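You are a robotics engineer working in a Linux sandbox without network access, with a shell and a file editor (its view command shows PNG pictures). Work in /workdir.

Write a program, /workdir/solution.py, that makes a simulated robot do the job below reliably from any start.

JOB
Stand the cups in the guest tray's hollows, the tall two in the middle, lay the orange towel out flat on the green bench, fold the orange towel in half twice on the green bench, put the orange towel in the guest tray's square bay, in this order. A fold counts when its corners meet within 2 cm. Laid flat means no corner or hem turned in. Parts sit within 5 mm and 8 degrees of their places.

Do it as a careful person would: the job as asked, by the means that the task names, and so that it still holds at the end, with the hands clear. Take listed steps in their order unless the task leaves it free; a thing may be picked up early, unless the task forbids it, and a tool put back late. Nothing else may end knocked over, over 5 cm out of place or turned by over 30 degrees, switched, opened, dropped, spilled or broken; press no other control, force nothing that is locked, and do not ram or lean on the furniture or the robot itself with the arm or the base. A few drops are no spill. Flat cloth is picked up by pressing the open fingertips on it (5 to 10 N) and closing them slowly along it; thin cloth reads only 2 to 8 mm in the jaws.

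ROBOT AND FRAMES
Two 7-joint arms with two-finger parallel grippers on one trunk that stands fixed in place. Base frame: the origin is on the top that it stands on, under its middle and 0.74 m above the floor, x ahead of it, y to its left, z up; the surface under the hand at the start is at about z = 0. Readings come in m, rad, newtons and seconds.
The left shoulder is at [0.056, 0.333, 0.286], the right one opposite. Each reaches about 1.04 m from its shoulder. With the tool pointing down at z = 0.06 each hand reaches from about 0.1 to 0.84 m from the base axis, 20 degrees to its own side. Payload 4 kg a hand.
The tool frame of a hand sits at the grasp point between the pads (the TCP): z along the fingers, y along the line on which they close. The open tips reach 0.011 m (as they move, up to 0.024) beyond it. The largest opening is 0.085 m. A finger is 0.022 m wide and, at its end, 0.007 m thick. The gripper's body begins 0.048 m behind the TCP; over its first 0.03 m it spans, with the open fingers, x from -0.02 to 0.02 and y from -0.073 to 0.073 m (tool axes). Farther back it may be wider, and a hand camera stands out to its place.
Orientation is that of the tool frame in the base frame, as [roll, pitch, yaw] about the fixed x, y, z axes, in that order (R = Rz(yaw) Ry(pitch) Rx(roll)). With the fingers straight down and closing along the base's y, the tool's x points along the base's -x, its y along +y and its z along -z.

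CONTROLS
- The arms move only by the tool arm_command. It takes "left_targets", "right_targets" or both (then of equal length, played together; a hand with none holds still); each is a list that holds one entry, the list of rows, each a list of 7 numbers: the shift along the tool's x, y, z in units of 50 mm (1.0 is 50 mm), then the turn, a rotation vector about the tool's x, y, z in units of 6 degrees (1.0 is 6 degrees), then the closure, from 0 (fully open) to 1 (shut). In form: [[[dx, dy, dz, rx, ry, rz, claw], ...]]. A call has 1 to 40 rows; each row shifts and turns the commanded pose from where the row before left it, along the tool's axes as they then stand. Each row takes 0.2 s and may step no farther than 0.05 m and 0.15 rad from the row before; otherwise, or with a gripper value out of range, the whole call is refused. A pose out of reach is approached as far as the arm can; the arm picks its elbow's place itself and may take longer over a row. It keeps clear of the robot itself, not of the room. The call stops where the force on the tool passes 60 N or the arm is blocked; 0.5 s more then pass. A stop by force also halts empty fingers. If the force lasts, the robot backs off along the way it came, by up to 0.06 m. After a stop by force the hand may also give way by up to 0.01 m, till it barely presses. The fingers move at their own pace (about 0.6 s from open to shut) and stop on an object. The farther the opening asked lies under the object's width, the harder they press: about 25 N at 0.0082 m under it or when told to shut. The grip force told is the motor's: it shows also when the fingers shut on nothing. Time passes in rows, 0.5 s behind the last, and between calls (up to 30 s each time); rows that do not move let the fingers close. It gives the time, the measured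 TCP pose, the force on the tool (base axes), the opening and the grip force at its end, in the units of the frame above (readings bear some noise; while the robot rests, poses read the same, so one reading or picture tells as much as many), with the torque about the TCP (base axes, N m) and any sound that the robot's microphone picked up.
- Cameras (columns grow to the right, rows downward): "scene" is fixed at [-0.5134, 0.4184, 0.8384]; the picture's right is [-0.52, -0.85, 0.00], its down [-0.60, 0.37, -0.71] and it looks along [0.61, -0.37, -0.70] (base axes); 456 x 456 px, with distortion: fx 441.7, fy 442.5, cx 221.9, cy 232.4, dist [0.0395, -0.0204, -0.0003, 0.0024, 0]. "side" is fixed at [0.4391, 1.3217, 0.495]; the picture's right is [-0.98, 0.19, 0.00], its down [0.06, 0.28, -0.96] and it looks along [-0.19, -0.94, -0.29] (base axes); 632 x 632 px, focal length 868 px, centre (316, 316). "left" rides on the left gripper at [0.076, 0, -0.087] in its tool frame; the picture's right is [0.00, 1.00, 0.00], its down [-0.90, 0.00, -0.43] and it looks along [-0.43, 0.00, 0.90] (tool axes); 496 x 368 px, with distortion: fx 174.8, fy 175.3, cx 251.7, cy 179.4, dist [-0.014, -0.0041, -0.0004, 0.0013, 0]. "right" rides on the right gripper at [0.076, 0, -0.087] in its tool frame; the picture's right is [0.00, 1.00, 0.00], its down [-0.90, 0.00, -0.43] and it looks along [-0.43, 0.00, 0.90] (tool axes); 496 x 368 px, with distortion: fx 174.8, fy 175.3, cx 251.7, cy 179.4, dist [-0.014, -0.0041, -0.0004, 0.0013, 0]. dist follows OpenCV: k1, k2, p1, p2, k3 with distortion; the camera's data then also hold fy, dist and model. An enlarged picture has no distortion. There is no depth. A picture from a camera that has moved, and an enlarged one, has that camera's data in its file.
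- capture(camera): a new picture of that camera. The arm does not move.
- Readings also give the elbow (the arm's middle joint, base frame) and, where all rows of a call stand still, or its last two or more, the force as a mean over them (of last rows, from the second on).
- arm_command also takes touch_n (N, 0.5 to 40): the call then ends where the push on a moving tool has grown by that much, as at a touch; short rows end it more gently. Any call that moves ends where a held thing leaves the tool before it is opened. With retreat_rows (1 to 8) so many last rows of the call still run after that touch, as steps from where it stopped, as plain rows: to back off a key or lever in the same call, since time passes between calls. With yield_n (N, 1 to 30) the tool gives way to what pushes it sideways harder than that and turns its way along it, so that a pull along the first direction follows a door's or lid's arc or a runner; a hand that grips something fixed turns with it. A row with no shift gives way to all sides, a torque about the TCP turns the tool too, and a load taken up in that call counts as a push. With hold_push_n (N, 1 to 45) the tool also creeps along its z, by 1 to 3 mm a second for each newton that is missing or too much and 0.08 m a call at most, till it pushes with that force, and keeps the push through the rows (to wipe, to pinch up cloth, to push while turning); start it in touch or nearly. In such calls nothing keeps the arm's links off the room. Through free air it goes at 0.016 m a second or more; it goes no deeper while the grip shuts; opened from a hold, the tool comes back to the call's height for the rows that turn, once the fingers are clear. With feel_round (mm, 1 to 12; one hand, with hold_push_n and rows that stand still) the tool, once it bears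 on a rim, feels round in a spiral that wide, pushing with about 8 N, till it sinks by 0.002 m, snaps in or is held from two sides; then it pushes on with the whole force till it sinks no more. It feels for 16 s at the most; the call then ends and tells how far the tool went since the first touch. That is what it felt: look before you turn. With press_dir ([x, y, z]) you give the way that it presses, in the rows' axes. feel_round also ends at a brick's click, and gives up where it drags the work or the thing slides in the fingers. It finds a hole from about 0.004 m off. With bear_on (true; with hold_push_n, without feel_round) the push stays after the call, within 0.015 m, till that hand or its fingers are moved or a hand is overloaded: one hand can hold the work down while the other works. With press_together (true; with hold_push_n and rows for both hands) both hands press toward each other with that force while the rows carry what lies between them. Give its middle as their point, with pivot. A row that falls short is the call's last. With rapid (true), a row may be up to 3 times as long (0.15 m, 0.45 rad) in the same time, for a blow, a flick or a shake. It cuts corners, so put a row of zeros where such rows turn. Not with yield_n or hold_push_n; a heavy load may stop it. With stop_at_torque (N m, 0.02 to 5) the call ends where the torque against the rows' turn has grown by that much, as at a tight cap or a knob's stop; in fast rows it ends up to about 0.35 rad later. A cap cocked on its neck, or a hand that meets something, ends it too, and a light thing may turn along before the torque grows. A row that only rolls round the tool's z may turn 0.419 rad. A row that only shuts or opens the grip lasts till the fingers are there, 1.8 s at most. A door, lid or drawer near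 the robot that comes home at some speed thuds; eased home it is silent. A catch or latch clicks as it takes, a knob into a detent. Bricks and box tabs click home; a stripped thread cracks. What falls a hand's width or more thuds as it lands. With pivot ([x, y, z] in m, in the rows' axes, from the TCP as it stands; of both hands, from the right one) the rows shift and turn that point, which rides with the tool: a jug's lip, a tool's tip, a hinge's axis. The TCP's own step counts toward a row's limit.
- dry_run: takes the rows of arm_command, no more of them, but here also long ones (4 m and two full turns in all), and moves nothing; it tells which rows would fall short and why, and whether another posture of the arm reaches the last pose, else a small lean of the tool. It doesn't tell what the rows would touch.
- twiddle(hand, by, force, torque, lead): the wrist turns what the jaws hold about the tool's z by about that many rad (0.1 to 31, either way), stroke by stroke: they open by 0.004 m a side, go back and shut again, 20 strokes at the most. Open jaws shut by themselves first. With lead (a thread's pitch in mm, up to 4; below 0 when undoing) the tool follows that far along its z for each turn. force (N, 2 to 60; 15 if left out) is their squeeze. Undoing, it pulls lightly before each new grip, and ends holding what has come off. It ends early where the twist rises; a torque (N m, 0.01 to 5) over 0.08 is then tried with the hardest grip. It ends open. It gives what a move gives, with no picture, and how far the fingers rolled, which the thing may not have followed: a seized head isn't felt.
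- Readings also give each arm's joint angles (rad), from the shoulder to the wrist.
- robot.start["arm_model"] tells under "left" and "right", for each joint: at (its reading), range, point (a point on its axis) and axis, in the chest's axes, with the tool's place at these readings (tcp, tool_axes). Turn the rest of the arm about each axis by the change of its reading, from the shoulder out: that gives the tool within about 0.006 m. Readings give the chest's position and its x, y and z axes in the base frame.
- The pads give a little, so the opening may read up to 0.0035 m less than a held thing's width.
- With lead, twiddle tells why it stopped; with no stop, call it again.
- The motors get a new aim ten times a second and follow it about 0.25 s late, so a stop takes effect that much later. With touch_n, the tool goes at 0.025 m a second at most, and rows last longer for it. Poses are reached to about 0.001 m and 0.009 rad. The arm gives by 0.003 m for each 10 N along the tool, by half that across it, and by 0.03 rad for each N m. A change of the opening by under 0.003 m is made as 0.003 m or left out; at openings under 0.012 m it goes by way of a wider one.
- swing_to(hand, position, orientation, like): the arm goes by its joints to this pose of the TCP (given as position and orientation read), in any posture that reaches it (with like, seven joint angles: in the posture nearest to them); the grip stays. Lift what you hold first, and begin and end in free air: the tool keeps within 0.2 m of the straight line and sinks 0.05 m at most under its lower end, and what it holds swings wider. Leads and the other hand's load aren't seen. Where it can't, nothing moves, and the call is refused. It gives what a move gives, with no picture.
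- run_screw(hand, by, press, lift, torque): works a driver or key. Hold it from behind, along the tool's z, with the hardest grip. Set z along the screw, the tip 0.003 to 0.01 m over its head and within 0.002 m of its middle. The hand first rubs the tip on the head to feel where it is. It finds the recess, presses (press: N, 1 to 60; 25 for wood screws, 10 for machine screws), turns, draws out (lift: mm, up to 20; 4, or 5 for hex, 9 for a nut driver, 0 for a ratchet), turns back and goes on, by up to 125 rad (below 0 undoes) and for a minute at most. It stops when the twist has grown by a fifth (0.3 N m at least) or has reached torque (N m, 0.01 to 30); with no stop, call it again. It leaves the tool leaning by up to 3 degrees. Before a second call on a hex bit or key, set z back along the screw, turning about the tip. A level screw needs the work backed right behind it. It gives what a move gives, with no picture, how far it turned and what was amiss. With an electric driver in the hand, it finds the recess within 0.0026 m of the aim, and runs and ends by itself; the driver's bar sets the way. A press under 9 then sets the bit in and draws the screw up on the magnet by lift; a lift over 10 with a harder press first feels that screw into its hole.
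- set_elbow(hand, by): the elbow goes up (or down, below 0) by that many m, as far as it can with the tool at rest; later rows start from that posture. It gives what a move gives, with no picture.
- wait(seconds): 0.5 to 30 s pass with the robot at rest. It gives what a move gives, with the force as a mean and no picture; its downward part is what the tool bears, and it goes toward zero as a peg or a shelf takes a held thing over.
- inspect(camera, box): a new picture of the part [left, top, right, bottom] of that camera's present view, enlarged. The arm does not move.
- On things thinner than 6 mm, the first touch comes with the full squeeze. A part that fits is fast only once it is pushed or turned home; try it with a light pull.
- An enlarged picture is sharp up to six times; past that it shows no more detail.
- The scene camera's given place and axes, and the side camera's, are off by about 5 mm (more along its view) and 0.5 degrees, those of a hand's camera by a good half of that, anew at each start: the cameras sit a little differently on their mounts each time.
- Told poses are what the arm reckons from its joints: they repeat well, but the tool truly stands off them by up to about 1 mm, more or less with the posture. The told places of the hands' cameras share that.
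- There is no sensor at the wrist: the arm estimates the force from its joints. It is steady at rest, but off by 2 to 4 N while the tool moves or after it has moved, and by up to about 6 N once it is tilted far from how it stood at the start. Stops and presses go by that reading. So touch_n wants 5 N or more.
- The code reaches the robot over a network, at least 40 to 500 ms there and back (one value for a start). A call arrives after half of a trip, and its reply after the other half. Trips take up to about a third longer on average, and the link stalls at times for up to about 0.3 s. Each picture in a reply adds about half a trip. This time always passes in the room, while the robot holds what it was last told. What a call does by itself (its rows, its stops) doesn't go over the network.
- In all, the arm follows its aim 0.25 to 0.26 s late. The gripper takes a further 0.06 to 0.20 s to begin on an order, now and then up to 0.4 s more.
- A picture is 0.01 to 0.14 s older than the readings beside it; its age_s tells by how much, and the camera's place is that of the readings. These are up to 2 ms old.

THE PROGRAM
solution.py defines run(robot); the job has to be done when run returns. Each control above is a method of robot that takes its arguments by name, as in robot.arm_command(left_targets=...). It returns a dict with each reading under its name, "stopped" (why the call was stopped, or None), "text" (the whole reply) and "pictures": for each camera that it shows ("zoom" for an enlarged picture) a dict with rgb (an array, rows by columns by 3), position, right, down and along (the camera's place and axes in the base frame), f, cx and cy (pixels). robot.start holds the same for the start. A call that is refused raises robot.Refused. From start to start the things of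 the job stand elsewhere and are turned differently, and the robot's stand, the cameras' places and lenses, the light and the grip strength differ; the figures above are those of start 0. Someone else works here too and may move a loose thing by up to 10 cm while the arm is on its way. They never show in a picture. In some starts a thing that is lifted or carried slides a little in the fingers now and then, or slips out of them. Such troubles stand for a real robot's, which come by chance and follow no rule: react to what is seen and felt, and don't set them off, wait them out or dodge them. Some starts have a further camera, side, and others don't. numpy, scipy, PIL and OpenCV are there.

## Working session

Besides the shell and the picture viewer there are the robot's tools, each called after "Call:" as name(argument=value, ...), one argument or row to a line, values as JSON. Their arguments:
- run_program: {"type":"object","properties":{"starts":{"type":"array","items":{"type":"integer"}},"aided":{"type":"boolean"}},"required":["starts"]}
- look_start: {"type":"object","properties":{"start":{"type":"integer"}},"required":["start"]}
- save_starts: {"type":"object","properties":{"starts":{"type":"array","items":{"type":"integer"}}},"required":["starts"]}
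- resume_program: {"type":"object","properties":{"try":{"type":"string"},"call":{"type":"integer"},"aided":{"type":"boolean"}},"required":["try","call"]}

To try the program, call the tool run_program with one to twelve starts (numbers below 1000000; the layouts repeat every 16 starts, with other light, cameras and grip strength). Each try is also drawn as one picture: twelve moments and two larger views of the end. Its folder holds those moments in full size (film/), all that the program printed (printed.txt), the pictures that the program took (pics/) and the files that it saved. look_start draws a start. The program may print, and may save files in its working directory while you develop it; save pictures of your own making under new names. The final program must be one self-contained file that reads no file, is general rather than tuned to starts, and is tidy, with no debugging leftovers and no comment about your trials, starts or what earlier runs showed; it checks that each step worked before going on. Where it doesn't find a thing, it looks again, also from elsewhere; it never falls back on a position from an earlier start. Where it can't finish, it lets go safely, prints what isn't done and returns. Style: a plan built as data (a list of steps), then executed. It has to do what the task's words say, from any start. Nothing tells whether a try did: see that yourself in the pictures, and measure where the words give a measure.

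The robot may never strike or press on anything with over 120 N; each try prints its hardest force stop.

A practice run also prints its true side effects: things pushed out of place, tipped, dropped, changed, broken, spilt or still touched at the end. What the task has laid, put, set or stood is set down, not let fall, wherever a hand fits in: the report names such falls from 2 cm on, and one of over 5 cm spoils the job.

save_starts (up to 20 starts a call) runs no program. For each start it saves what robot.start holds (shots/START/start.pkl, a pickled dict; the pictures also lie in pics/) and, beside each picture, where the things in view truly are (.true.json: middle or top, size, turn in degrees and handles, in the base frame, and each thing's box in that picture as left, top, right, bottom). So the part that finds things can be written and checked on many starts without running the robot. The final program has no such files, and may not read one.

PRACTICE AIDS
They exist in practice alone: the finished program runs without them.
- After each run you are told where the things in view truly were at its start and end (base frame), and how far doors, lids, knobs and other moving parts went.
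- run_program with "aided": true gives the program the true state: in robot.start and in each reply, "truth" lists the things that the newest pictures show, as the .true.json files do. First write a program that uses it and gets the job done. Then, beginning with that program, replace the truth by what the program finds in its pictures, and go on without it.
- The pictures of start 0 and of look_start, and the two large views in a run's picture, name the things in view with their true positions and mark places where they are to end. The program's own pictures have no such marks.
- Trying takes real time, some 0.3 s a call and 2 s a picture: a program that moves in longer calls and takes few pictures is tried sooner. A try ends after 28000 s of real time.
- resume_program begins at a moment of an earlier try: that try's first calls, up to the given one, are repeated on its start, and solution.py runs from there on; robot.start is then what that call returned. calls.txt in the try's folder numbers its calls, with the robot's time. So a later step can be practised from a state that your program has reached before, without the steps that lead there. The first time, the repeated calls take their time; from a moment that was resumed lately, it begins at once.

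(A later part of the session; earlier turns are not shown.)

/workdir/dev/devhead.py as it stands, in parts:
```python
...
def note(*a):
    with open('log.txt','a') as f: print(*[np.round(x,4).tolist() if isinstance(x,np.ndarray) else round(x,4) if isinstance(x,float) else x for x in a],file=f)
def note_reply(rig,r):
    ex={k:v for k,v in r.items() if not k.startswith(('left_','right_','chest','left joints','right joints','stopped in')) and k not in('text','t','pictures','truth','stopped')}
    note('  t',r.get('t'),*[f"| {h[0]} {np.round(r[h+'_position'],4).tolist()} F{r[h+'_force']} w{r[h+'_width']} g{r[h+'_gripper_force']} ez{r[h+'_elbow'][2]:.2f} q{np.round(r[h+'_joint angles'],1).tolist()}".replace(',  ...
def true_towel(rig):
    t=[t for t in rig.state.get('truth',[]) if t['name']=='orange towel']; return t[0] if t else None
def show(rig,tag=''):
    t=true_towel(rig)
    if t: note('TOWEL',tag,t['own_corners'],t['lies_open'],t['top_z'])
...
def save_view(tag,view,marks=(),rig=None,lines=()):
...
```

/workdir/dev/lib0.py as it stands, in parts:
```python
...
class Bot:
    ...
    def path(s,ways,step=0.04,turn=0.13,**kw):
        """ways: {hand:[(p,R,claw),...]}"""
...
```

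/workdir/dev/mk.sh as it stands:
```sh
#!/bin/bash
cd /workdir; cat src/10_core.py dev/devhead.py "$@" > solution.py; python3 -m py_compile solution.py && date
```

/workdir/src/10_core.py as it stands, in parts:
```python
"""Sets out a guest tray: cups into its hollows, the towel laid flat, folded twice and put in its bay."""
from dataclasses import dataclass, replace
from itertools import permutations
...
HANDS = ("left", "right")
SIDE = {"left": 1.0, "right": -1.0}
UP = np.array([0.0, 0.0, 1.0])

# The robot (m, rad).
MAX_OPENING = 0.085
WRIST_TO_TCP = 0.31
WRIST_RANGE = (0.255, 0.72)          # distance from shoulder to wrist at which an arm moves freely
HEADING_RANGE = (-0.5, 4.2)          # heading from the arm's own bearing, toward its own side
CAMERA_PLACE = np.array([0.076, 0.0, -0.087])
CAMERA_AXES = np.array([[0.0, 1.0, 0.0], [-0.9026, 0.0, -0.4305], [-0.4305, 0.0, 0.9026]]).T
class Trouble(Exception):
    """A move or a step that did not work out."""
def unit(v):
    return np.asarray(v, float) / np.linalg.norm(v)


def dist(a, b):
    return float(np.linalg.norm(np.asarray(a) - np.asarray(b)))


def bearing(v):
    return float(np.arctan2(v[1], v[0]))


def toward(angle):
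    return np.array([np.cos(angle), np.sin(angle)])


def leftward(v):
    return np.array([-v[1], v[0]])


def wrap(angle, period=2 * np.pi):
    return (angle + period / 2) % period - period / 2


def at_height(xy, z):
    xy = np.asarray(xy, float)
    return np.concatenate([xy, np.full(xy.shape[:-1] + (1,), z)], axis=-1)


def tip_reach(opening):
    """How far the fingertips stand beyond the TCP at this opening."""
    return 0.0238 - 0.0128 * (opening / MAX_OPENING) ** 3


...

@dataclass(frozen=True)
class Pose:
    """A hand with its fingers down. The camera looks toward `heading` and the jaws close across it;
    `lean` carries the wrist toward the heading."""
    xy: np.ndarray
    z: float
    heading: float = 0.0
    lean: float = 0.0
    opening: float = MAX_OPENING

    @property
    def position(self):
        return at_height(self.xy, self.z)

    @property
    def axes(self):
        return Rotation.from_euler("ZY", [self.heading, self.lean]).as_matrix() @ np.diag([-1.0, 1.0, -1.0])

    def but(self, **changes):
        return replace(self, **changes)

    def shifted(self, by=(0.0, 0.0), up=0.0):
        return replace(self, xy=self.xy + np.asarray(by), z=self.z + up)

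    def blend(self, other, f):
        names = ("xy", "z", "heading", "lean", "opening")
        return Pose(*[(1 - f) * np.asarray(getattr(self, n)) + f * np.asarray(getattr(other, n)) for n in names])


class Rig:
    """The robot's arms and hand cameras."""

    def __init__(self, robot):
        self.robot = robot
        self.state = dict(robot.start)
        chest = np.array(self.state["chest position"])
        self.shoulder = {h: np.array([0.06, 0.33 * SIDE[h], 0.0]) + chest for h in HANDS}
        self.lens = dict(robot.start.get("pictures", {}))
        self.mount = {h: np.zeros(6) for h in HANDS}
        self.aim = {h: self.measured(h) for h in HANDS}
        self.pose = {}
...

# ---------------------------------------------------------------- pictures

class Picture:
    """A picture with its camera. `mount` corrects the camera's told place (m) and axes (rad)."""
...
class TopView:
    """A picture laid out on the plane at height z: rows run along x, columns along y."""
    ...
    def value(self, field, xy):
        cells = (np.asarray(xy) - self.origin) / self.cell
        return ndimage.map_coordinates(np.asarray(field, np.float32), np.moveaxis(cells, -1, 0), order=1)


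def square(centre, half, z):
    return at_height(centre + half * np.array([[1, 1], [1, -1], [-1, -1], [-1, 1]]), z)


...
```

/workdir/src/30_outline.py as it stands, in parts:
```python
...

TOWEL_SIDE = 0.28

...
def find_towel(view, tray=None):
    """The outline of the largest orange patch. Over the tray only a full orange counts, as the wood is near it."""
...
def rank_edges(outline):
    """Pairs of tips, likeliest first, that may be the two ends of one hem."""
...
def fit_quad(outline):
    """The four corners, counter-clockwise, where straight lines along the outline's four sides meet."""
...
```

View /workdir/tmp/m.png

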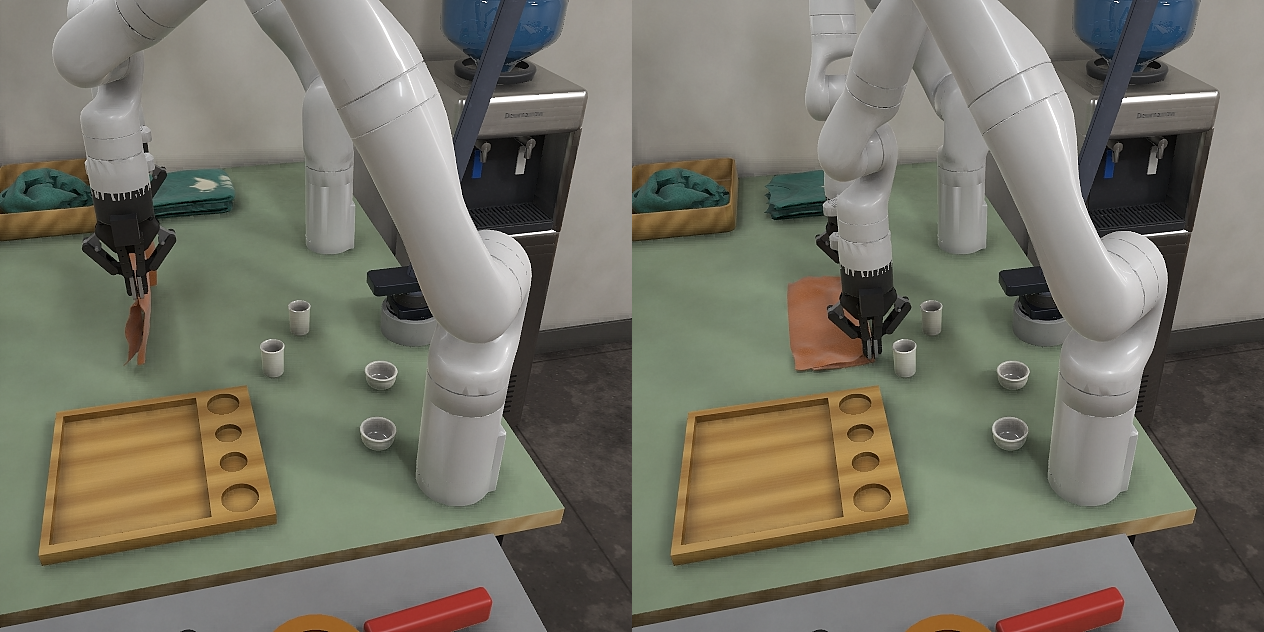

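```bash
cd /workdir; python3 - <<'E'
import pickle,numpy as np
for s in range(16):
    d=pickle.load(open(f'shots/{s}/start.pkl','rb'))
    print(s,*[f"{np.round(d[h+'_joint angles'],1).tolist()} p{np.round(d[h+'_position'],2).tolist()} yaw{d[h+'_orientation'][2]:.2f}" for h in('left','right')])
E
```

```text
0 [-0.9, 0.6, -1.4, 1.8, 0.6, 1.3, 2.5] p[0.44, 0.33, 0.25] yaw-3.14 [0.0, 0.4, -0.7, 1.5, 0.3, 1.3, 2.4] p[0.44, -0.12, 0.28] yaw3.14
1 [-0.7, 0.6, -1.3, 1.6, 0.6, 1.3, 2.5] p[0.47, 0.28, 0.26] yaw-3.14 [-0.0, 0.4, -0.7, 1.6, 0.2, 1.2, 2.4] p[0.44, -0.15, 0.26] yaw-3.14
2 [0.7, 0.4, 1.2, 1.6, -0.4, 1.4, -2.6] p[0.46, 0.38, 0.3] yaw3.14 [0.0, 0.4, -0.6, 1.6, 0.2, 1.3, 2.4] p[0.44, -0.14, 0.27] yaw-3.14
3 [0.3, 0.6, 0.9, 1.4, -0.5, 1.4, -2.6] p[0.56, 0.42, 0.26] yaw-3.14 [0.2, 0.4, -0.5, 1.4, 0.2, 1.3, 2.4] p[0.45, -0.09, 0.28] yaw-3.14
4 [-0.6, 0.5, -1.1, 1.5, 0.5, 1.4, 2.6] p[0.5, 0.3, 0.28] yaw-3.14 [0.3, 0.5, -0.4, 1.4, 0.2, 1.3, 2.4] p[0.46, -0.06, 0.27] yaw3.14
5 [-0.8, 0.6, -1.4, 1.7, 0.6, 1.4, 2.4] p[0.45, 0.3, 0.26] yaw-3.14 [0.1, 0.4, -0.6, 1.6, 0.2, 1.2, 2.4] p[0.44, -0.12, 0.25] yaw-3.14
6 [-0.8, 0.7, -1.6, 1.5, 0.7, 1.6, 2.4] p[0.45, 0.3, 0.32] yaw-3.14 [0.6, 0.4, -0.0, 1.3, 0.0, 1.5, 2.6] p[0.45, -0.08, 0.34] yaw3.14
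7 [-0.9, 0.6, -1.8, 1.7, 0.6, 1.6, 2.2] p[0.38, 0.26, 0.35] yaw-3.14 [0.2, 0.4, -0.5, 1.6, 0.2, 1.2, 2.4] p[0.45, -0.11, 0.25] yaw-3.14
8 [-0.5, 0.5, -1.1, 1.5, 0.4, 1.4, 2.6] p[0.48, 0.26, 0.3] yaw3.14 [0.2, 0.6, -0.5, 1.2, 0.3, 1.3, 2.5] p[0.54, -0.09, 0.25] yaw-3.14
9 [-0.3, 0.4, 0.5, 1.4, -0.2, 1.4, -2.4] p[0.45, 0.6, 0.31] yaw3.14 [0.8, 0.4, 0.0, 1.5, 0.0, 1.2, 2.3] p[0.38, 0.01, 0.26] yaw3.14
10 [-0.6, 0.4, -1.1, 1.5, 0.4, 1.5, 2.6] p[0.46, 0.28, 0.33] yaw-3.14 [0.6, 0.3, -0.2, 1.5, 0.1, 1.3, 2.4] p[0.37, -0.05, 0.3] yaw3.14
11 [0.5, 0.2, 1.1, 1.7, -0.2, 1.3, -2.6] p[0.41, 0.44, 0.3] yaw-3.14 [0.8, 0.4, 0.0, 1.3, -0.0, 1.4, 2.3] p[0.38, 0.01, 0.33] yaw-3.14
12 [-0.8, 0.5, -1.2, 1.8, 0.5, 1.2, 2.6] p[0.44, 0.32, 0.24] yaw-3.14 [-0.1, 0.3, -0.8, 1.5, 0.2, 1.4, 2.5] p[0.43, -0.16, 0.33] yaw3.14
13 [2.1, -0.6, 1.2, 1.8, 0.6, 1.6, 2.2] p[0.37, 0.27, 0.34] yaw3.14 [0.4, 0.2, -0.3, 1.5, 0.1, 1.4, 2.4] p[0.37, -0.09, 0.34] yaw-3.14
14 [-0.7, 0.5, -1.3, 1.6, 0.5, 1.5, 2.6] p[0.46, 0.3, 0.32] yaw-3.14 [0.2, 0.4, -0.5, 1.5, 0.2, 1.3, 2.4] p[0.45, -0.1, 0.27] yaw3.14
15 [0.3, 0.6, 0.8, 1.4, -0.4, 1.3, -2.7] p[0.56, 0.4, 0.24] yaw-3.14 [0.3, 0.4, -0.4, 1.4, 0.2, 1.4, 2.4] p[0.45, -0.08, 0.31] yaw3.14
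```

```bash
cd /workdir; python3 - <<'E'
import re,ast,numpy as np
for k in (1,5,9,2,6,10,4,8,11):
    L=open(f'runs/007_start{k}/log.txt').read().split('\n')
    print(k,L[0][:32])
    for l in L:
        if l.startswith('SPAN'): print('   ',l,end=' ')
        if l.startswith('HELD') and 'False' in l: print('   ',l)
        m=re.match(r'TOWEL (laid|released|taut) (\[\[.*\]\]) (\S+) (\S+)',l)
        if m:
            C=np.array(ast.literal_eval(m[2])); d=np.linalg.norm(C-np.roll(C,-1,0),axis=1)
            print(m[1],np.round(d*1000).astype(int),m[3],m[4],end=' | ' if m[1]!='released' else '\n')
        if l.startswith('TOWEL folded'): print(); break
E
```

```text
1 VAR 1 (0.014, 0.01, 0.036) /work
    SPAN True 0.199 taut [245 212 226 206] 0.15 0.325 | laid [273 179 230 222] 0.72 0.023 | released [274 179 258 211] 0.77 0.022
    SPAN True 0.2275 taut [228 231 266 227] 0.19 0.318 | laid [228 274 275 269] 0.97 0.02 | released [252 273 275 271] 1.0 0.014

5 VAR 5 (0.014, 0.01, 0.036) /work
    SPAN True 0.2052 taut [260 191 229 206] 0.2 0.323 | laid [270 144 231 231] 0.73 0.024 | released [270 123 266 222] 0.74 0.021
    SPAN True 0.2136 taut [219 222 261 230] 0.18 0.317 | laid [225 271 273 269] 0.95 0.019 | released [268 270 273 270] 0.98 0.011

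9 VAR 9 (0.014, 0.01, 0.036) /work
    SPAN True 0.219 taut [261 230 222 250] 0.14 0.333 | laid [272 200 220 231] 0.79 0.035 | released [272 210 263 196] 0.82 0.017
    SPAN True 0.2269 taut [227 231 264 240] 0.2 0.319 | laid [227 267 268 260] 0.95 0.02 | released [255 269 268 268] 0.99 0.018

2 VAR 2 (0.026, 0.012, 0.036) /wor
    SPAN True 0.2019 taut [246 243 218 244] 0.13 0.326 | laid [271 228 218 226] 0.85 0.027 | released [272 228 258 222] 0.86 0.029
6 VAR 6 (0.026, 0.012, 0.036) /wor
    SPAN True 0.2247 taut [253 211 236 250] 0.15 0.329 | laid [269 175 236 209] 0.79 0.029 | released [271 173 269 203] 0.8 0.016
    SPAN True 0.1983 taut [210 215 269 216] 0.19 0.319 | laid [223 272 274 274] 0.93 0.019 | released [274 271 273 274] 0.98 0.009

10 VAR 10 (0.026, 0.012, 0.036) /wo
    HELD {'left': True, 'right': False} [0.0032, 0.0]
released [ 81 121 226 109] 0.26 0.051
    SPAN True 0.2053 taut [259 201 220 166] 0.2 0.32 | laid [274 176 223 181] 0.7 0.021 | released [272 157 264 175] 0.73 0.027
    SPAN True 0.199 taut [208 220 254 208] 0.16 0.319 | laid [223 270 269 261] 0.93 0.019 | released [274 270 268 263] 0.97 0.017

4 VAR 4 (0.02, 0.01, 0.03) /workdi
    SPAN True 0.2069 taut [255 228 220 239] 0.12 0.318 | laid [274 195 220 222] 0.82 0.019 | released [272 217 257 224] 0.84 0.03
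    SPAN True 0.2254 taut [235 222 252 252] 0.14 0.311 | laid [239 255 272 267] 0.94 0.015 | released [261 268 271 268] 0.97 0.015
    SPAN True 0.2345 taut [264 199 259 209] 0.17 0.317 | laid [273 248 250 254] 0.9 0.018 | released [273 252 255 259] 0.9 0.019
8 VAR 8 (0.02, 0.01, 0.03) /workdi
    SPAN True 0.2084 taut [262 221 218 225] 0.16 0.321 | laid [273 174 220 243] 0.81 0.024 | released [273 171 237 250] 0.82 0.02
    HELD {'left': False, 'right': True} [0.0, 0.0023]
released [269 177 240 246] 0.84 0.019
    SPAN True 0.2043 taut [209 219 257 231] 0.15 0.318 | laid [220 271 267 268] 0.92 0.018 | released [270 272 264 262] 0.97 0.017

11 VAR 11 (0.022, 0.004, 0.034) /wo
    HELD {'left': True, 'right': False} [0.0036, 0.0]
released [ 77 120 229 110] 0.25 0.055
    SPAN True 0.2029 taut [252 215 211 185] 0.19 0.324 | laid [274 195 214 186] 0.7 0.024 | released [273 194 245 179] 0.73 0.022
    HELD {'left': False, 'right': True} [0.0004, 0.002]
released [263 194 246 175] 0.73 0.022
```

```bash
cd /workdir; cp src/10_core.py dev/core_v1.py; python3 - <<'E'
s=open('src/10_core.py').read()
a=s.index('@dataclass(frozen=True)\nclass Pose:'); b=s.index('# ---------------------------------------------------------------- pictures')
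new='''@dataclass(frozen=True)
class Pose:
    """A hand with its fingers down, by the place of its fingertips. The camera looks toward `heading` and
    the jaws close across it; `lean` carries the wrist toward the heading and `roll` to the right of it."""
    xy: np.ndarray
    z: float
    heading: float = 0.0
    opening: float = MAX_OPENING
    lean: float = 0.0
    roll: float = 0.0

    @property
    def axes(self):
        return Rotation.from_euler("ZYX", [self.heading, self.lean, self.roll]).as_matrix() @ FINGERS_DOWN

    @property
    def position(self):
        """Where the TCP is."""
        return at_height(self.xy, self.z) - tip_reach(self.opening) * self.axes[:, 2]

    def but(self, **changes):
        return replace(self, **changes)

    def shifted(self, by=(0.0, 0.0), up=0.0):
        return replace(self, xy=self.xy + np.asarray(by), z=self.z + up)

    def turned(self, halves):
        """The same grip, with the hand turned by so many half turns."""
        sign = -1 if halves % 2 else 1
        return replace(self, heading=self.heading + halves * np.pi, lean=sign * self.lean, roll=sign * self.roll)

    def blend(self, other, f):
        return Pose(*[(1 - f) * np.asarray(a) + f * np.asarray(b) for a, b in zip(astuple(self), astuple(other))])


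class Rig:
    """The robot's arms, and the left hand's camera."""

    def __init__(self, robot):
        self.robot = robot
        self.state = dict(robot.start)
        chest = np.array(self.state["chest position"])
        self.shoulder = {h: np.array([0.06, 0.33 * SIDE[h], 0.0]) + chest for h in HANDS}
        self.lens = robot.start["pictures"].get("left")
        self.mount = np.zeros(6)
        self.aim, self.pose = {}, {}
        for h in HANDS:
            self._take_reading(h, min(self.width(h), MAX_OPENING))

    def measured(self, hand):
        return (np.array(self.state[hand + "_position"], float),
                Rotation.from_euler("xyz", self.state[hand + "_orientation"]).as_matrix())

    def width(self, hand):
        return self.state[hand + "_width"]

    def force(self, hand):
        return np.array(self.state[hand + "_force"], float)

    def read_pose(self, hand):
        return self._pose_at(hand, self.pose[hand].opening)

    def _pose_at(self, hand, opening):
        position, axes = self.measured(hand)
        heading, lean, roll = Rotation.from_matrix(axes @ FINGERS_DOWN).as_euler("ZYX")
        tips = position + tip_reach(opening) * axes[:, 2]
        wound = bearing(position - self.shoulder[hand]) + SIDE[hand] * (np.pi - self.state[hand + "_joint angles"][6])
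        return Pose(tips[:2], tips[2], wound + wrap(heading - wound), opening, lean, roll)

    def _take_reading(self, hand, opening):
        self.aim[hand], self.pose[hand] = self.measured(hand), self._pose_at(hand, opening)

    def wrist_offset(self, hand, pose):
        return pose.position - WRIST_TO_TCP * pose.axes[:, 2] - self.shoulder[hand]

    def wrist_turn(self, hand, pose):
        return SIDE[hand] * (pose.heading - bearing(self.wrist_offset(hand, pose)))

    def reaches(self, hand, pose):
        return (WRIST_RANGE[0] <= np.linalg.norm(self.wrist_offset(hand, pose)) <= WRIST_RANGE[1]
                and TURN_RANGE[0] <= self.wrist_turn(hand, pose) <= TURN_RANGE[1])

    def leaned(self, hand, pose):
        """This pose with the least lean at which the arm reaches it, or None."""
        tries = (pose.but(lean=pose.lean + lean) for lean in LEANS)
        return next((p for p in tries if self.reaches(hand, p)), None)

    def fit(self, hand, way):
        """These poses, turned by half turns and leaned so that the arm reaches them all, or None."""
        best, least = None, np.inf
        for halves in range(-3, 4):
            poses = [p.turned(halves) for p in way]
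            if not all(-0.5 < self.wrist_turn(hand, p) < 7 for p in poses):
                continue
            poses = [self.leaned(hand, p) for p in poses]
            if all(poses):
                far_side = max(p.xy[0] - 0.1 * np.cos(p.heading) - FAR_LIMIT for p in poses)
                cost = (max(abs(p.lean) for p in poses) + 20 * max(far_side, 0)
                        + 0.02 * abs(poses[0].heading - self.pose[hand].heading))
                if cost < least:
                    best, least = poses, cost
        return best

    def _poses(self, ways, step):
        poses = {h: [self.pose[h]] for h in ways}
        for goals in zip(*ways.values()):
            legs = [(poses[h][-1], goal) for h, goal in zip(ways, goals)]
            count = max(max(dist(a.position, b.position) / step,
                            dist((a.heading, a.lean, a.roll), (b.heading, b.lean, b.roll)) / 0.125) for a, b in legs)
            count = max(1, int(np.ceil(count - 1e-6)))
            for h, (a, b) in zip(ways, legs):
                poses[h] += [a.blend(b, (i + 1) / count) for i in range(count)]
        return {h: p[1:] for h, p in poses.items()}

    def _rows(self, hand, poses):
        position, axes = self.aim[hand]
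        rows = []
        for pose in poses:
            shift = axes.T @ (pose.position - position) / 0.05
            turn = Rotation.from_matrix(axes.T @ pose.axes).as_rotvec() / np.radians(6)
            claw = np.clip(1 - pose.opening / MAX_OPENING, 0, 1)
            rows.append([float(v) for v in (*shift, *turn, claw)])
            position, axes = pose.position, pose.axes
        return [rows]

    def call(self, control, **arguments):
        try:
            reply = getattr(self.robot, control)(**arguments)
        except self.robot.Refused as refusal:
            raise Trouble(f"{control} was refused ({refusal})")
        self.state.update(reply)
        note_reply(self, control, reply)  # DEV
        return reply

    def move(self, ways, step=0.04, pressing=False, **options):
        """Take each hand through its list of poses, together. Returns True where a touch or a lost
        load ended the move early; raises Trouble where an arm was blocked or fell short."""
        poses = self._poses(ways, step)
        for first in range(0, len(next(iter(poses.values()))), 40):
            part = {h: p[first:first + 40] for h, p in poses.items()}
            reply = self.call("arm_command", **{h + "_targets": self._rows(h, p) for h, p in part.items()}, **options)
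            astray = max(dist(self.measured(h)[0], p[-1].position) for h, p in part.items()) > 0.012
            for h, p in part.items():
                if reply["stopped"] or astray:
                    self._take_reading(h, p[-1].opening)
                else:
                    self._arrive(h, p[-1], 0.0 if pressing else 0.5)
            if reply["stopped"] and "blocked" not in reply["stopped"]:
                return True
            if reply["stopped"] or astray:
                raise Trouble("an arm did not get to its pose")
        return False

    def _arrive(self, hand, goal, share):
        """Keep track of the pose that the robot aims at, which the next rows start from."""
        position, axes = self.measured(hand)
        lag = Rotation.from_matrix(goal.axes.T @ axes).as_rotvec()
        self.aim[hand] = (goal.position + share * (position - goal.position),
                          goal.axes @ Rotation.from_rotvec(share * lag).as_matrix())
        self.pose[hand] = goal

    def go(self, hand, *poses, **options):
        return self.move({hand: list(poses)}, **options)

    def round_shoulder(self, hand, start, end, f):
        """The pose at share f of the way from start to end, on a curve round the shoulder."""
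        a, b = start.xy - self.shoulder[hand][:2], end.xy - self.shoulder[hand][:2]
        out = (1 - f) * np.linalg.norm(a) + f * np.linalg.norm(b)
        return start.blend(end, f).but(xy=self.shoulder[hand][:2] + out * toward((1 - f) * bearing(a) + f * bearing(b)))

    def travel(self, goals, height=0.11):
        """Take the hands to these poses over everything on the bench."""
        ways = {}
        for h, goal in goals.items():
            start, end = (p.but(z=max(p.z, height)) for p in (self.pose[h], goal))
            ways[h] = [start] + [self.round_shoulder(h, start, end, f) for f in (0.25, 0.5, 0.75, 1.0)] + [goal]
        self.move(ways, step=0.042)
        for h in goals:
            self.raise_elbow(h)

    def raise_elbow(self, hand):
        """Bring the elbow back over the arm if it has swung out."""
        if abs(self.state[hand + "_joint angles"][4]) > ELBOW_SWING:
            self.call("set_elbow", hand=hand, by=0.3)
            self._take_reading(hand, self.pose[hand].opening)

    def parked(self, hand):
        place = Pose(np.array([0.40, 0.36 * SIDE[hand]]), 0.24)
        return place.but(heading=SIDE[hand] * np.clip(SIDE[hand] * self.pose[hand].heading, 0.5, 5.8))

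    def park(self, *hands):
        goals = {h: self.parked(h) for h in hands if dist(self.pose[h].position, self.parked(h).position) > 0.01}
        if goals:
            self.travel(goals)

    def unwind(self):
        """Bring both arms to the posture that all moves reckon with: shoulder forward, elbow up."""
        for h in HANDS:
            angles = self.state[h + "_joint angles"]
            if angles[1] < 0 or angles[5] < 0 or max(abs(angles[2]), abs(angles[4])) > 2.2:
                ready = Pose(self.pose[h].xy, 0.3, SIDE[h] * 1.0 + bearing(self.wrist_offset(h, self.pose[h])))
                self.call("swing_to", hand=h, position=ready.position.tolist(), like=[0, 0.4, 0, 1.5, 0, 1.3, np.pi - 1.0],
                          orientation=Rotation.from_matrix(ready.axes).as_euler("xyz").tolist())
                self._take_reading(h, MAX_OPENING)

    def picture(self):
        return Picture(self.call("capture", camera="left")["pictures"]["left"], self.mount)

    def close_up(self, points):
        """An enlarged picture that holds these points."""
        position, axes = self.measured("left")
        seen = (points - position - axes @ CAMERA_PLACE) @ axes @ CAMERA_AXES
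        pixels = [self.lens["cx"], self.lens["cy"]] + self.lens["f"] * seen[:, :2] / np.maximum(seen[:, 2:], 0.02)
        size = np.array(self.lens["rgb"].shape[1::-1])
        low = np.clip(pixels.min(0), 0, size - 40)
        high = np.clip(pixels.max(0), low + 40, size)
        return Picture(self.call("inspect", camera="left", box=[int(v) for v in (*low, *high)])["pictures"]["zoom"], self.mount)


'''
s=s[:a]+new+s[b:]
s=s.replace('from dataclasses import dataclass, replace','from dataclasses import astuple, dataclass, replace')
s=s.replace('''HEADING_RANGE = (-0.5, 4.2)          # heading from the arm's own bearing, toward its own side
''','''TURN_RANGE = (0.15, 6.1)             # heading from the arm's own bearing, toward its own side
ELBOW_SWING = 0.45                   # twist of the forearm from which on the elbow counts as swung out
FAR_LIMIT = 0.62                     # the hands and their cameras keep short of this x where they can
LEANS = np.radians([0, 3, -3, 6, -6, 9, -9, 12, -12, 15, -15, 18, -18])
FINGERS_DOWN = np.diag([-1.0, 1.0, -1.0])
''')
s=s.replace('UP = np.array([0.0, 0.0, 1.0])\n','')
open('src/10_core.py','w').write(s)
s=open('dev/devhead.py').read()
s=s.replace("def note_reply(rig,r):","def note_reply(rig,control,r):\n    if control in('capture','inspect'): return").replace("note('  t',r.get('t'),","note('  t',r.get('t'),control[:3],")
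open('dev/devhead.py','w').write(s)
E
sed -i 's/^TOWEL_SIDE = 0.28/TOWEL_SIDE = 0.275/' src/30_outline.py
cat > src/40_cloth.py <<'E'

# ---------------------------------------------------------------- handling cloth

LAYER = 0.0012                       # thickness of one layer of the towel
PRESS = 0.0022                       # how far under the touch the fingertips aim, for about 7 N


def together(ways, index):
    return {h: way[index] for h, way in ways.items()}


def pinch(rig, grips, stays, layers=1):
    """Press the open fingertips on the cloth and close them along it; gives the hands that then hold it.
    `stays` points to the finger that stays in place, or is zero where both move."""
    rig.travel({h: p.but(z=0.08) for h, p in grips.items()}, height=0.1)
    rig.move({h: [p.but(z=0.018 + layers * LAYER), p.but(z=0.006 + layers * LAYER), p.but(z=layers * LAYER - 0.0027)]
              for h, p in grips.items()}, pressing=True)
    ways = {}
    for h, p in grips.items():
        start = p.but(z=rig.read_pose(h).z - PRESS)
        shut = start.shifted(stays[h] * p.opening / 2).but(opening=0.0)
        ways[h] = [start.blend(shut, f) for f in np.linspace(0, 1, 6)] + [shut.shifted(up=up) for up in (0.002, 0.004, 0.01, 0.025)]
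    rig.move(ways)
    note('HELD', [rig.width(h) for h in grips]); show(rig, 'pinched')  # DEV
    return [h for h in grips if holds(rig, h, layers)]


def holds(rig, hand, layers=1):
    return rig.width(hand) > 2 * LAYER * (layers - 0.6)


def smooth_out(rig, openings, stays, layers=1):
    """Let go with the fingertips pressed on the cloth, which draws the pinched ridge flat."""
    ways = {}
    for h, opening in openings.items():
        shut = rig.pose[h].but(z=layers * LAYER - 0.0012)
        apart = shut.shifted(-stays[h] * opening / 2).but(opening=opening)
        ways[h] = [shut.blend(apart, f) for f in np.linspace(0, 1, 5)] + [apart.shifted(up=up) for up in (0.002, 0.02, 0.08)]
    rig.move(ways)
    show(rig, 'released')  # DEV


def inner_fingers(grips):
    """For each hand, the way to its finger that is nearer to the other hand."""
    middle = np.mean([p.xy for p in grips.values()], axis=0)
    across = {h: leftward(toward(p.heading)) for h, p in grips.items()}
    return {h: across[h] * np.sign(across[h] @ (middle - p.xy)) for h, p in grips.items()}
E
cat > dev/e8.py <<'E'
def variant():
    return int(os.getcwd().split('start')[-1].split('/')[0].split('_')[0])
def survey(rig,c,half=0.2,tag='s'):
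    rig.park('right')
    for _ in range(3):
        at=np.array([min(c[0]+0.02,0.5),max(c[1],-0.12)])
        rig.travel({'left':rig.fit('left',[Pose(at,0.33,0.0 if at[1]<0.2 else 0.7)])[0]})
        v=TopView(rig.close_up(square(c,half,0)),c,half+0.03,0.003); o=find_towel(v,TRAY)
        if o.whole: break
        c=o.centre
    show(rig,tag); save_view(tag,v,o.line[o.tips()],rig); return o
def spots(o,i,n):
    w=0.034; tip=o.line[i]; out=[]
    pad=np.array([[a,b] for a in (-.009,-.003,.003,.009) for b in (w/2+.001,w/2+.006)]); strip=np.array([[a,b] for a in (-.009,0,.009) for b in np.linspace(-w/2,w/2,7)])
    C=tip+0.003*(np.indices((33,33)).reshape(2,-1).T-16)
    for turn in np.radians([0,-15,15,-30,30,-45,45,-60,60]):
        hd=n+turn; B=np.array([toward(hd),leftward(toward(hd))])
        cov=lambda pts:o.view.value(o.mask,C[:,None]+pts@B).mean(axis=1)
        ok=(cov(strip)>0.95)&(cov(pad)>0.6)&(cov(-pad)>0.6)
        if ok.any():
            d=np.where(ok,np.linalg.norm(C-tip,axis=1),9); k=d.argmin(); out.append((d[k]+0.006*abs(turn),Pose(C[k],0.0,hd,w)))
    return [p for _,p in sorted(out,key=lambda t:t[0])]
def spread(rig,o,W):
    for cost,i,j in rank_edges(o):
        a,b=o.line[i],o.line[j]; inw=leftward(unit(b-a))
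        I=dict(zip(('right','left'),sorted((i,j),key=lambda k:bearing(o.line[k])))); e=unit(o.line[I['left']]-o.line[I['right']]); n=bearing(e)-np.pi/2
        way=-np.sign(inw@toward(n)); x0=W[0]-way*0.15; clean=cost<0.012 and dist(a,b)>0.25
        ways={}
        for h in HANDS:
            C=[Pose(o.line[I[h]]-SIDE[h]*e*0.026+inw*0.012,0.0,n,0.036)] if clean else spots(o,I[h],n)
            for g in C:
                held=lambda x,z:Pose(np.array([x,W[1]+SIDE[h]*0.1]),z,g.heading-n,0.0)
                f=rig.fit(h,[g,g.but(z=0.1),held(x0,0.305),held(x0,0.275),held(x0+way*0.05,0.21),held(W[0]+way*0.105,0.016),held(W[0]+way*0.115,0.006)])
                if f: ways[h]=f; break
        if len(ways)==2: break
    G=together(ways,0); note('EDGE',cost,clean,a,b,n,G); save_view('plan',o.view,[p.xy for p in G.values()],rig,[(a,b)])
    A=inner_fingers(G)
    if len(pinch(rig,G,A))<2:
        smooth_out(rig,{h:0.04 for h in G},A); return
    span=dist(rig.pose['left'].xy,rig.pose['right'].xy)
    apart=lambda k,s:{h:ways[h][k].shifted([0,SIDE[h]*(s/2-0.1)]) for h in HANDS}
    span=span+0.006 if clean else max(span,0.17)
    rig.move({h:[rig.pose[h].but(z=0.1,lean=ways[h][1].lean),apart(2,span)[h]] for h in HANDS},step=0.035); show(rig,'hang')
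    if not clean:
        t=rig.move({h:[p] for h,p in apart(2,0.33).items()},step=0.003,touch_n=6)
        span=dist(rig.pose['left'].xy,rig.pose['right'].xy)-0.002; note('SPAN',t,span); show(rig,'taut')
    rig.move({h:[apart(k,span)[h] for k in (3,4,5,6)] for h in HANDS},step=0.025); show(rig,'laid')
    smooth_out(rig,{h:G[h].opening for h in G},inner_fingers(rig.pose))
def gaps(rig,tag,way):
    C=np.array(true_towel(rig)['own_corners'])[:,:2]; note('GAPS',tag,'along',np.round(1000*C@way).astype(int),'across',np.round(1000*C@leftward(way)).astype(int),true_towel(rig)['lies_open'],true_towel(rig)['top_z'])
def lay_over(rig,G,stays,way,end,leg,layers,tilt,zrel,floor=0.0,clear=0.0):
    """end: where the middle of the grips ends."""
    mid=np.mean([g.xy+stays[h]*g.opening/2 for h,g in G.items()],axis=0); ways={}
    for h,g in G.items():
        top=leg-g.opening/2; e=g.but(xy=g.xy+stays[h]*g.opening/2-mid+end,opening=0.0); roll=-tilt*np.sign(way@leftward(toward(g.heading)))
        run=top+0.015
        ways[h]=rig.fit(h,[g,g.shifted(stays[h]*g.opening/2).but(z=top+0.015+clear,opening=0.0),e.shifted(-way*run).but(z=top+0.015+clear+floor),e.shifted(-way*(run-0.02)).but(z=top+floor),e.shifted(-way*(run-0.05)).but(z=top-0.022+floor,roll=roll/2),
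                 e.shifted(-way*0.02).but(z=zrel+0.012+floor,roll=roll),e.but(z=zrel+floor,roll=roll)])
    if len(pinch(rig,together(ways,0),stays,layers))<len(G): note('MISSED')
    rig.move({h:w[1:3] for h,w in ways.items()},step=0.02); gaps(rig,'hang',way)
    rig.move({h:w[3:6] for h,w in ways.items()},step=0.02); gaps(rig,'near',way)
    rig.move({h:w[6:] for h,w in ways.items()},step=0.02); gaps(rig,'laid',way)
    rig.call('capture',camera='left')
    o=0.026; up=np.sin(tilt)*o/2
    E={h:rig.pose[h].shifted(way*0.004,up).but(opening=o) for h in G}
    rig.move({h:[rig.pose[h].blend(E[h],0.5),E[h],E[h],E[h]] for h in G}); gaps(rig,'opened',way)
    zw=floor+2*layers*LAYER+0.004+up
    rig.move({h:[E[h].shifted(way*0.025).but(z=zw if floor==0 else max(zw,E[h].z)),E[h].shifted(way*(0.05 if floor==0 else 0.03)).but(z=zw if floor==0 else 0.03),E[h].shifted(way*0.05).but(z=0.05),E[h].shifted(way*0.05).but(z=0.1,roll=0.0)] for h in G},step=0.012); gaps(rig,'wiped',way)
class T:
    def covers(self,grid,m): return np.all(np.abs(grid-self.c)<np.array([0.132,0.122])+m,axis=-1)
TRAY=T()
def main(robot):
    rig=Rig(robot); K=variant(); rig.unwind()
    tray=np.array([t for t in robot.start['truth'] if t['name']=='guest tray'][0]['centre'][:2]); TRAY.c=tray
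    W=np.array([0.44,min(0.0,tray[1]-0.31)])
    o=survey(rig,np.array(true_towel(rig)['centre'][:2]),0.16)
    for k in range(4):
        spread(rig,o,W); o=survey(rig,W); Q=fit_quad(o); L=np.linalg.norm(Q-np.roll(Q,1,0),axis=1); note('AREA',o.area,L)
        if k>=1 and o.area>0.0705 and L.min()>0.262: break
    else: return
    tilt,zrel=[(0,0.006),(0,0.018),(0.55,0.006),(0.55,0.014)][K%4]; mode=(K//4)%3; note('VAR',K,tilt,zrel,mode)
    C=np.array(true_towel(rig)['own_corners'])[:,:2]; Q=np.array([C[np.argmin(np.linalg.norm(C-q,axis=1))] for q in Q])
    k=np.argmin([(Q[i]+Q[(i+1)%4])[0] for i in range(4)]); a,b,c,d=np.roll(Q,-k,0)
    m={'left':(a+d)/2,'right':(b+c)/2}; e=unit(m['left']-m['right']); way=-leftward(e); zero={h:np.zeros(2) for h in HANDS}
    G={h:Pose(m[h]-SIDE[h]*e*0.02,0.0,bearing(SIDE[h]*e),0.036) for h in HANDS}
    lay_over(rig,G,zero,way,W+way*0.06,0.137,1,tilt,zrel); o=survey(rig,W,0.18,'fold1'); gaps(rig,'1',way)
    Q=fit_quad(o); note('QUAD',Q); k=np.argmin([(Q[i]+Q[(i+1)%4])[0] for i in range(4)]); a,b,c,d=np.roll(Q,-k,0)
    m1,m2=(a+b)/2,(c+d)/2; e=unit(m2-m1); way=leftward(e)
    if mode<2: G={'left':Pose((m1+m2)/2,0.0,bearing(e),[0.06,0.08][mode])}
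    else: G={'right':Pose(m1+e*0.018,0.0,bearing(e),0.055,-0.15),'left':Pose(m2-e*0.018,0.0,bearing(-e),0.055,-0.15)}
    if mode==2: rig.fit=lambda h,way:[p.but(heading=p.heading+(2*np.pi if p.heading<-2 else 0)) for p in way]
    lay_over(rig,G,zero,way,W+way*0.05,0.137,2,tilt,zrel+0.002); rig.__dict__.pop('fit',None); o=survey(rig,W,0.14,'fold2'); gaps(rig,'2',way)
    Q=fit_quad(o); note('QUAD',Q); k=np.argmax([(Q[i]+Q[(i+1)%4])[1] for i in range(4)]); a,b,c,d=np.roll(Q,-k,0); inw=leftward(unit(b-a)); way=-inw
    t=K%3; bay=tray+[0.032,0]; note('TRANSPORT',t)
    if t==0: G=Pose((a+b)/2+inw*0.012,0.0,bearing(a-b)+np.pi,0.044); st=inw; leg=0.137+0.01
    if t==1: G=Pose((a+b)/2+inw*0.02,0.0,bearing(a-b)+np.pi,0.064); st=inw; leg=0.137+0.0
    if t==2: G=Pose((a+b)/2+inw*0.034,0.0,bearing(a-b)+np.pi,0.05); st=inw; leg=0.137-0.03
    lay_over(rig,{'left':G},{'left':st},way,bay+way*0.05,leg,4,tilt,zrel+0.002,0.006,0.02); rig.park('left'); gaps(rig,'bay',way); note('BAY',bay,true_towel(rig))
    rig.travel({'left':rig.fit('left',[Pose(bay,0.25,0.7)])[0]}); save_view('bay',TopView(rig.close_up(square(bay,0.14,0)),bay,0.16,0.008),(),rig)
def run(robot):
    try: main(robot)
    except Exception:
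        import traceback; note(traceback.format_exc()); print('failed')
E
dev/mk.sh src/30_outline.py src/40_cloth.py dev/e8.py
cat > dev/fake.py <<'E'
"""A kinematics-free stand-in for the robot, to catch plain bugs before a run."""
import pickle,numpy as np,sys,os,json
from scipy.spatial.transform import Rotation as R
class Refused(Exception): pass
class Fake:
    Refused=Refused
    def __init__(s,k,views=()):
        s.start=pickle.load(open(f'/workdir/shots/{k}/start.pkl','rb')); s.st={k:v for k,v in s.start.items() if k!='pictures'}; s.views=list(views); s.t=0
    def reply(s,**k): return {**s.st,'stopped':None,'text':'','t':round(s.t,1),'pictures':{},**k}
    def arm_command(s,left_targets=None,right_targets=None,**o):
        if left_targets and right_targets: assert len(left_targets[0])==len(right_targets[0])
        for h,T in(('left',left_targets),('right',right_targets)):
            if not T: continue
            assert 1<=len(T[0])<=40
            p=np.array(s.st[h+'_position']); A=R.from_euler('xyz',s.st[h+'_orientation'])
            for n,r in enumerate(T[0]):
                if o.get('touch_n') and n>4: break
                assert np.linalg.norm(r[:3])<=1.0 and np.linalg.norm(r[3:6])*np.radians(6)<=0.15,(r,)
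                p=p+A.apply(np.array(r[:3])*0.05); y0=A.as_euler('ZYX')[0]; A=A*R.from_rotvec(np.radians(6)*np.array(r[3:6]))
            s.st[h+'_position']=p.tolist(); s.st[h+'_orientation']=A.as_euler('xyz').tolist(); s.st[h+'_width']=max(0.085*(1-r[6]),0.009); q=list(s.st[h+'_joint angles']); q[4]=0
            sd=1 if h=='left' else -1; hd=np.arctan2(*(-A.as_matrix()[1::-1,0])); q[6]=np.pi-(sd*(hd-np.arctan2(p[1]-0.33*sd,p[0]-0.06)))%(2*np.pi); s.st[h+'_joint angles']=q
        s.t+=0.2*len((left_targets or right_targets)[0])+0.5
        return s.reply(stopped='touch' if o.get('touch_n') else None)
    def set_elbow(s,**k): return s.reply()
    def wait(s,**k): return s.reply()
    def swing_to(s,hand,position,orientation,like): s.st[hand+'_position']=position; s.st[hand+'_orientation']=orientation; s.st[hand+'_joint angles']=like; return s.reply()
    def capture(s,camera): return s.reply(pictures={camera:s.start['pictures'][camera]})
    def inspect(s,camera,box):
        d=pickle.load(open(s.views.pop(0),'rb'))
        if d.get('truth'): s.st['truth']=[d['truth']]
        return s.reply(pictures={'zoom':d})
E
mkdir -p tmp/fk_start9 && cd tmp/fk_start9 && rm -f log.txt && python3 - <<'E'
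import sys; sys.path[:0]=['/workdir','/workdir/dev','/workdir/tmp']
import solution,fake,json,glob,pickle,time
k=9; v=[f'/workdir/runs/007_start{k}/'+n for n in('v01_s.pkl','v03_s.pkl','v05_s.pkl','v06_fold1.pkl','v07_fold2.pkl','v07_fold2.pkl')]
r=fake.Fake(k,v); r.start['truth']=r.st['truth']=[pickle.load(open(v[0],'rb'))['truth'],{'name':'guest tray','centre':[0.37,0.38,0]}]
t=time.time(); solution.run(r); print(time.time()-t)
E
grep -v '^  t\|^TOWEL\|^GAPS' log.txt | cut -c1-300; tail -n 1 log.txt | cut -c1-100
```

```text
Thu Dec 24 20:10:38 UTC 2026
failed
0.591465950012207
EDGE 0.0361 False [0.3307, -0.103] [0.5227, 0.0017] -1.0719 {'left': Pose(xy=array([ 0.49872644, -0.0133459 ]), z=0.0, heading=np.float64(2.0697241670157287), opening=0.034, lean=np.float64(0.0), roll=-0.0), 'right': Pose(xy=array([ 0.35466901, -0.10000013]), z=0.0, heading=np.float64(-1.07186848657
HELD [0.009, 0.009]
SPAN True 0.1976
AREA 0.0616 [0.2318, 0.2734, 0.2283, 0.2595]
EDGE 0.0072 True [0.3427, 0.1538] [0.3508, -0.1164] 0.03 {'left': Pose(xy=array([0.35550345, 0.12822037]), z=0.0, heading=0.02999911851850845, opening=0.036, lean=np.float64(0.0), roll=0.0), 'right': Pose(xy=array([ 0.36205375, -0.09006382]), z=0.0, heading=0.02999911851850845, opening=0.036, lean=n
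HELD [0.009, 0.009]
AREA 0.0737 [0.2719, 0.2694, 0.2712, 0.2739]
VAR 9 0 0.018 2
HELD [0.009, 0.009]
QUAD [[0.4583, 0.136], [0.4666, -0.1491], [0.5763, -0.1399], [0.5794, 0.1324]]
HELD [0.009, 0.009]
QUAD [[0.4471, 0.14], [0.4452, 0.031], [0.5763, 0.0335], [0.5494, 0.1789]]
TRANSPORT 0
HELD [0.009]
BAY [0.402, 0.38] {'name': 'orange towel', 'centre': [0.51, 0.099, 0.01], 'corners': [[0.456, 0.14, 0.025], [0.452, 0.034, 0.001], [0.57, 0.041, 0.01], [0.542, 0.168, 0.011]], 'top_z': 0.032, 'own_corners': [[0.533, 0.111, 0.004], [0.51, 0.148, 0.029], [0.542, 0.124, 0.012], [0.548, 0.127, 0.001]], 
Traceback (most recent call last):
  File "/workdir/solution.py", line 639, in run
    try: main(robot)
         ~~~~^^^^^^^
  File "/workdir/solution.py", line 637, in main
    rig.travel({'left':rig.fit('left',[Pose(bay,0.25,0.7)])[0]}); save_view('bay',TopView(rig.close_up(square(bay,0.14,0)),bay,0.16,0.008),(),rig)
                                                                                          ~~~~~~~~~~~~^^^^^^^^^^^^^^^^^^^^
  File "/workdir/solution.py", line 283, in close_up
    return Picture(self.call("inspect", camera="left", box=[int(v) for v in (*low, *high)])["pictures"]["zoom"], self.mount)
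                   ~~~~~~~~~^^^^^^^^^^^^^^^^^^^^^^^^^^^^^^^^^^^^^^^^^^^^^^^^^^^^^^^^^^^^^^^
  File "/workdir/solution.py", line 194, in call
    reply = getattr(self.robot, control)(**arguments)
  File "/workdir/dev/fake.py", line 29, in inspect
    d=pickle.load(open(s.views.pop(0),'rb'))
                       ~~~~~~~~~~~^^^
IndexError: pop from empty list
```

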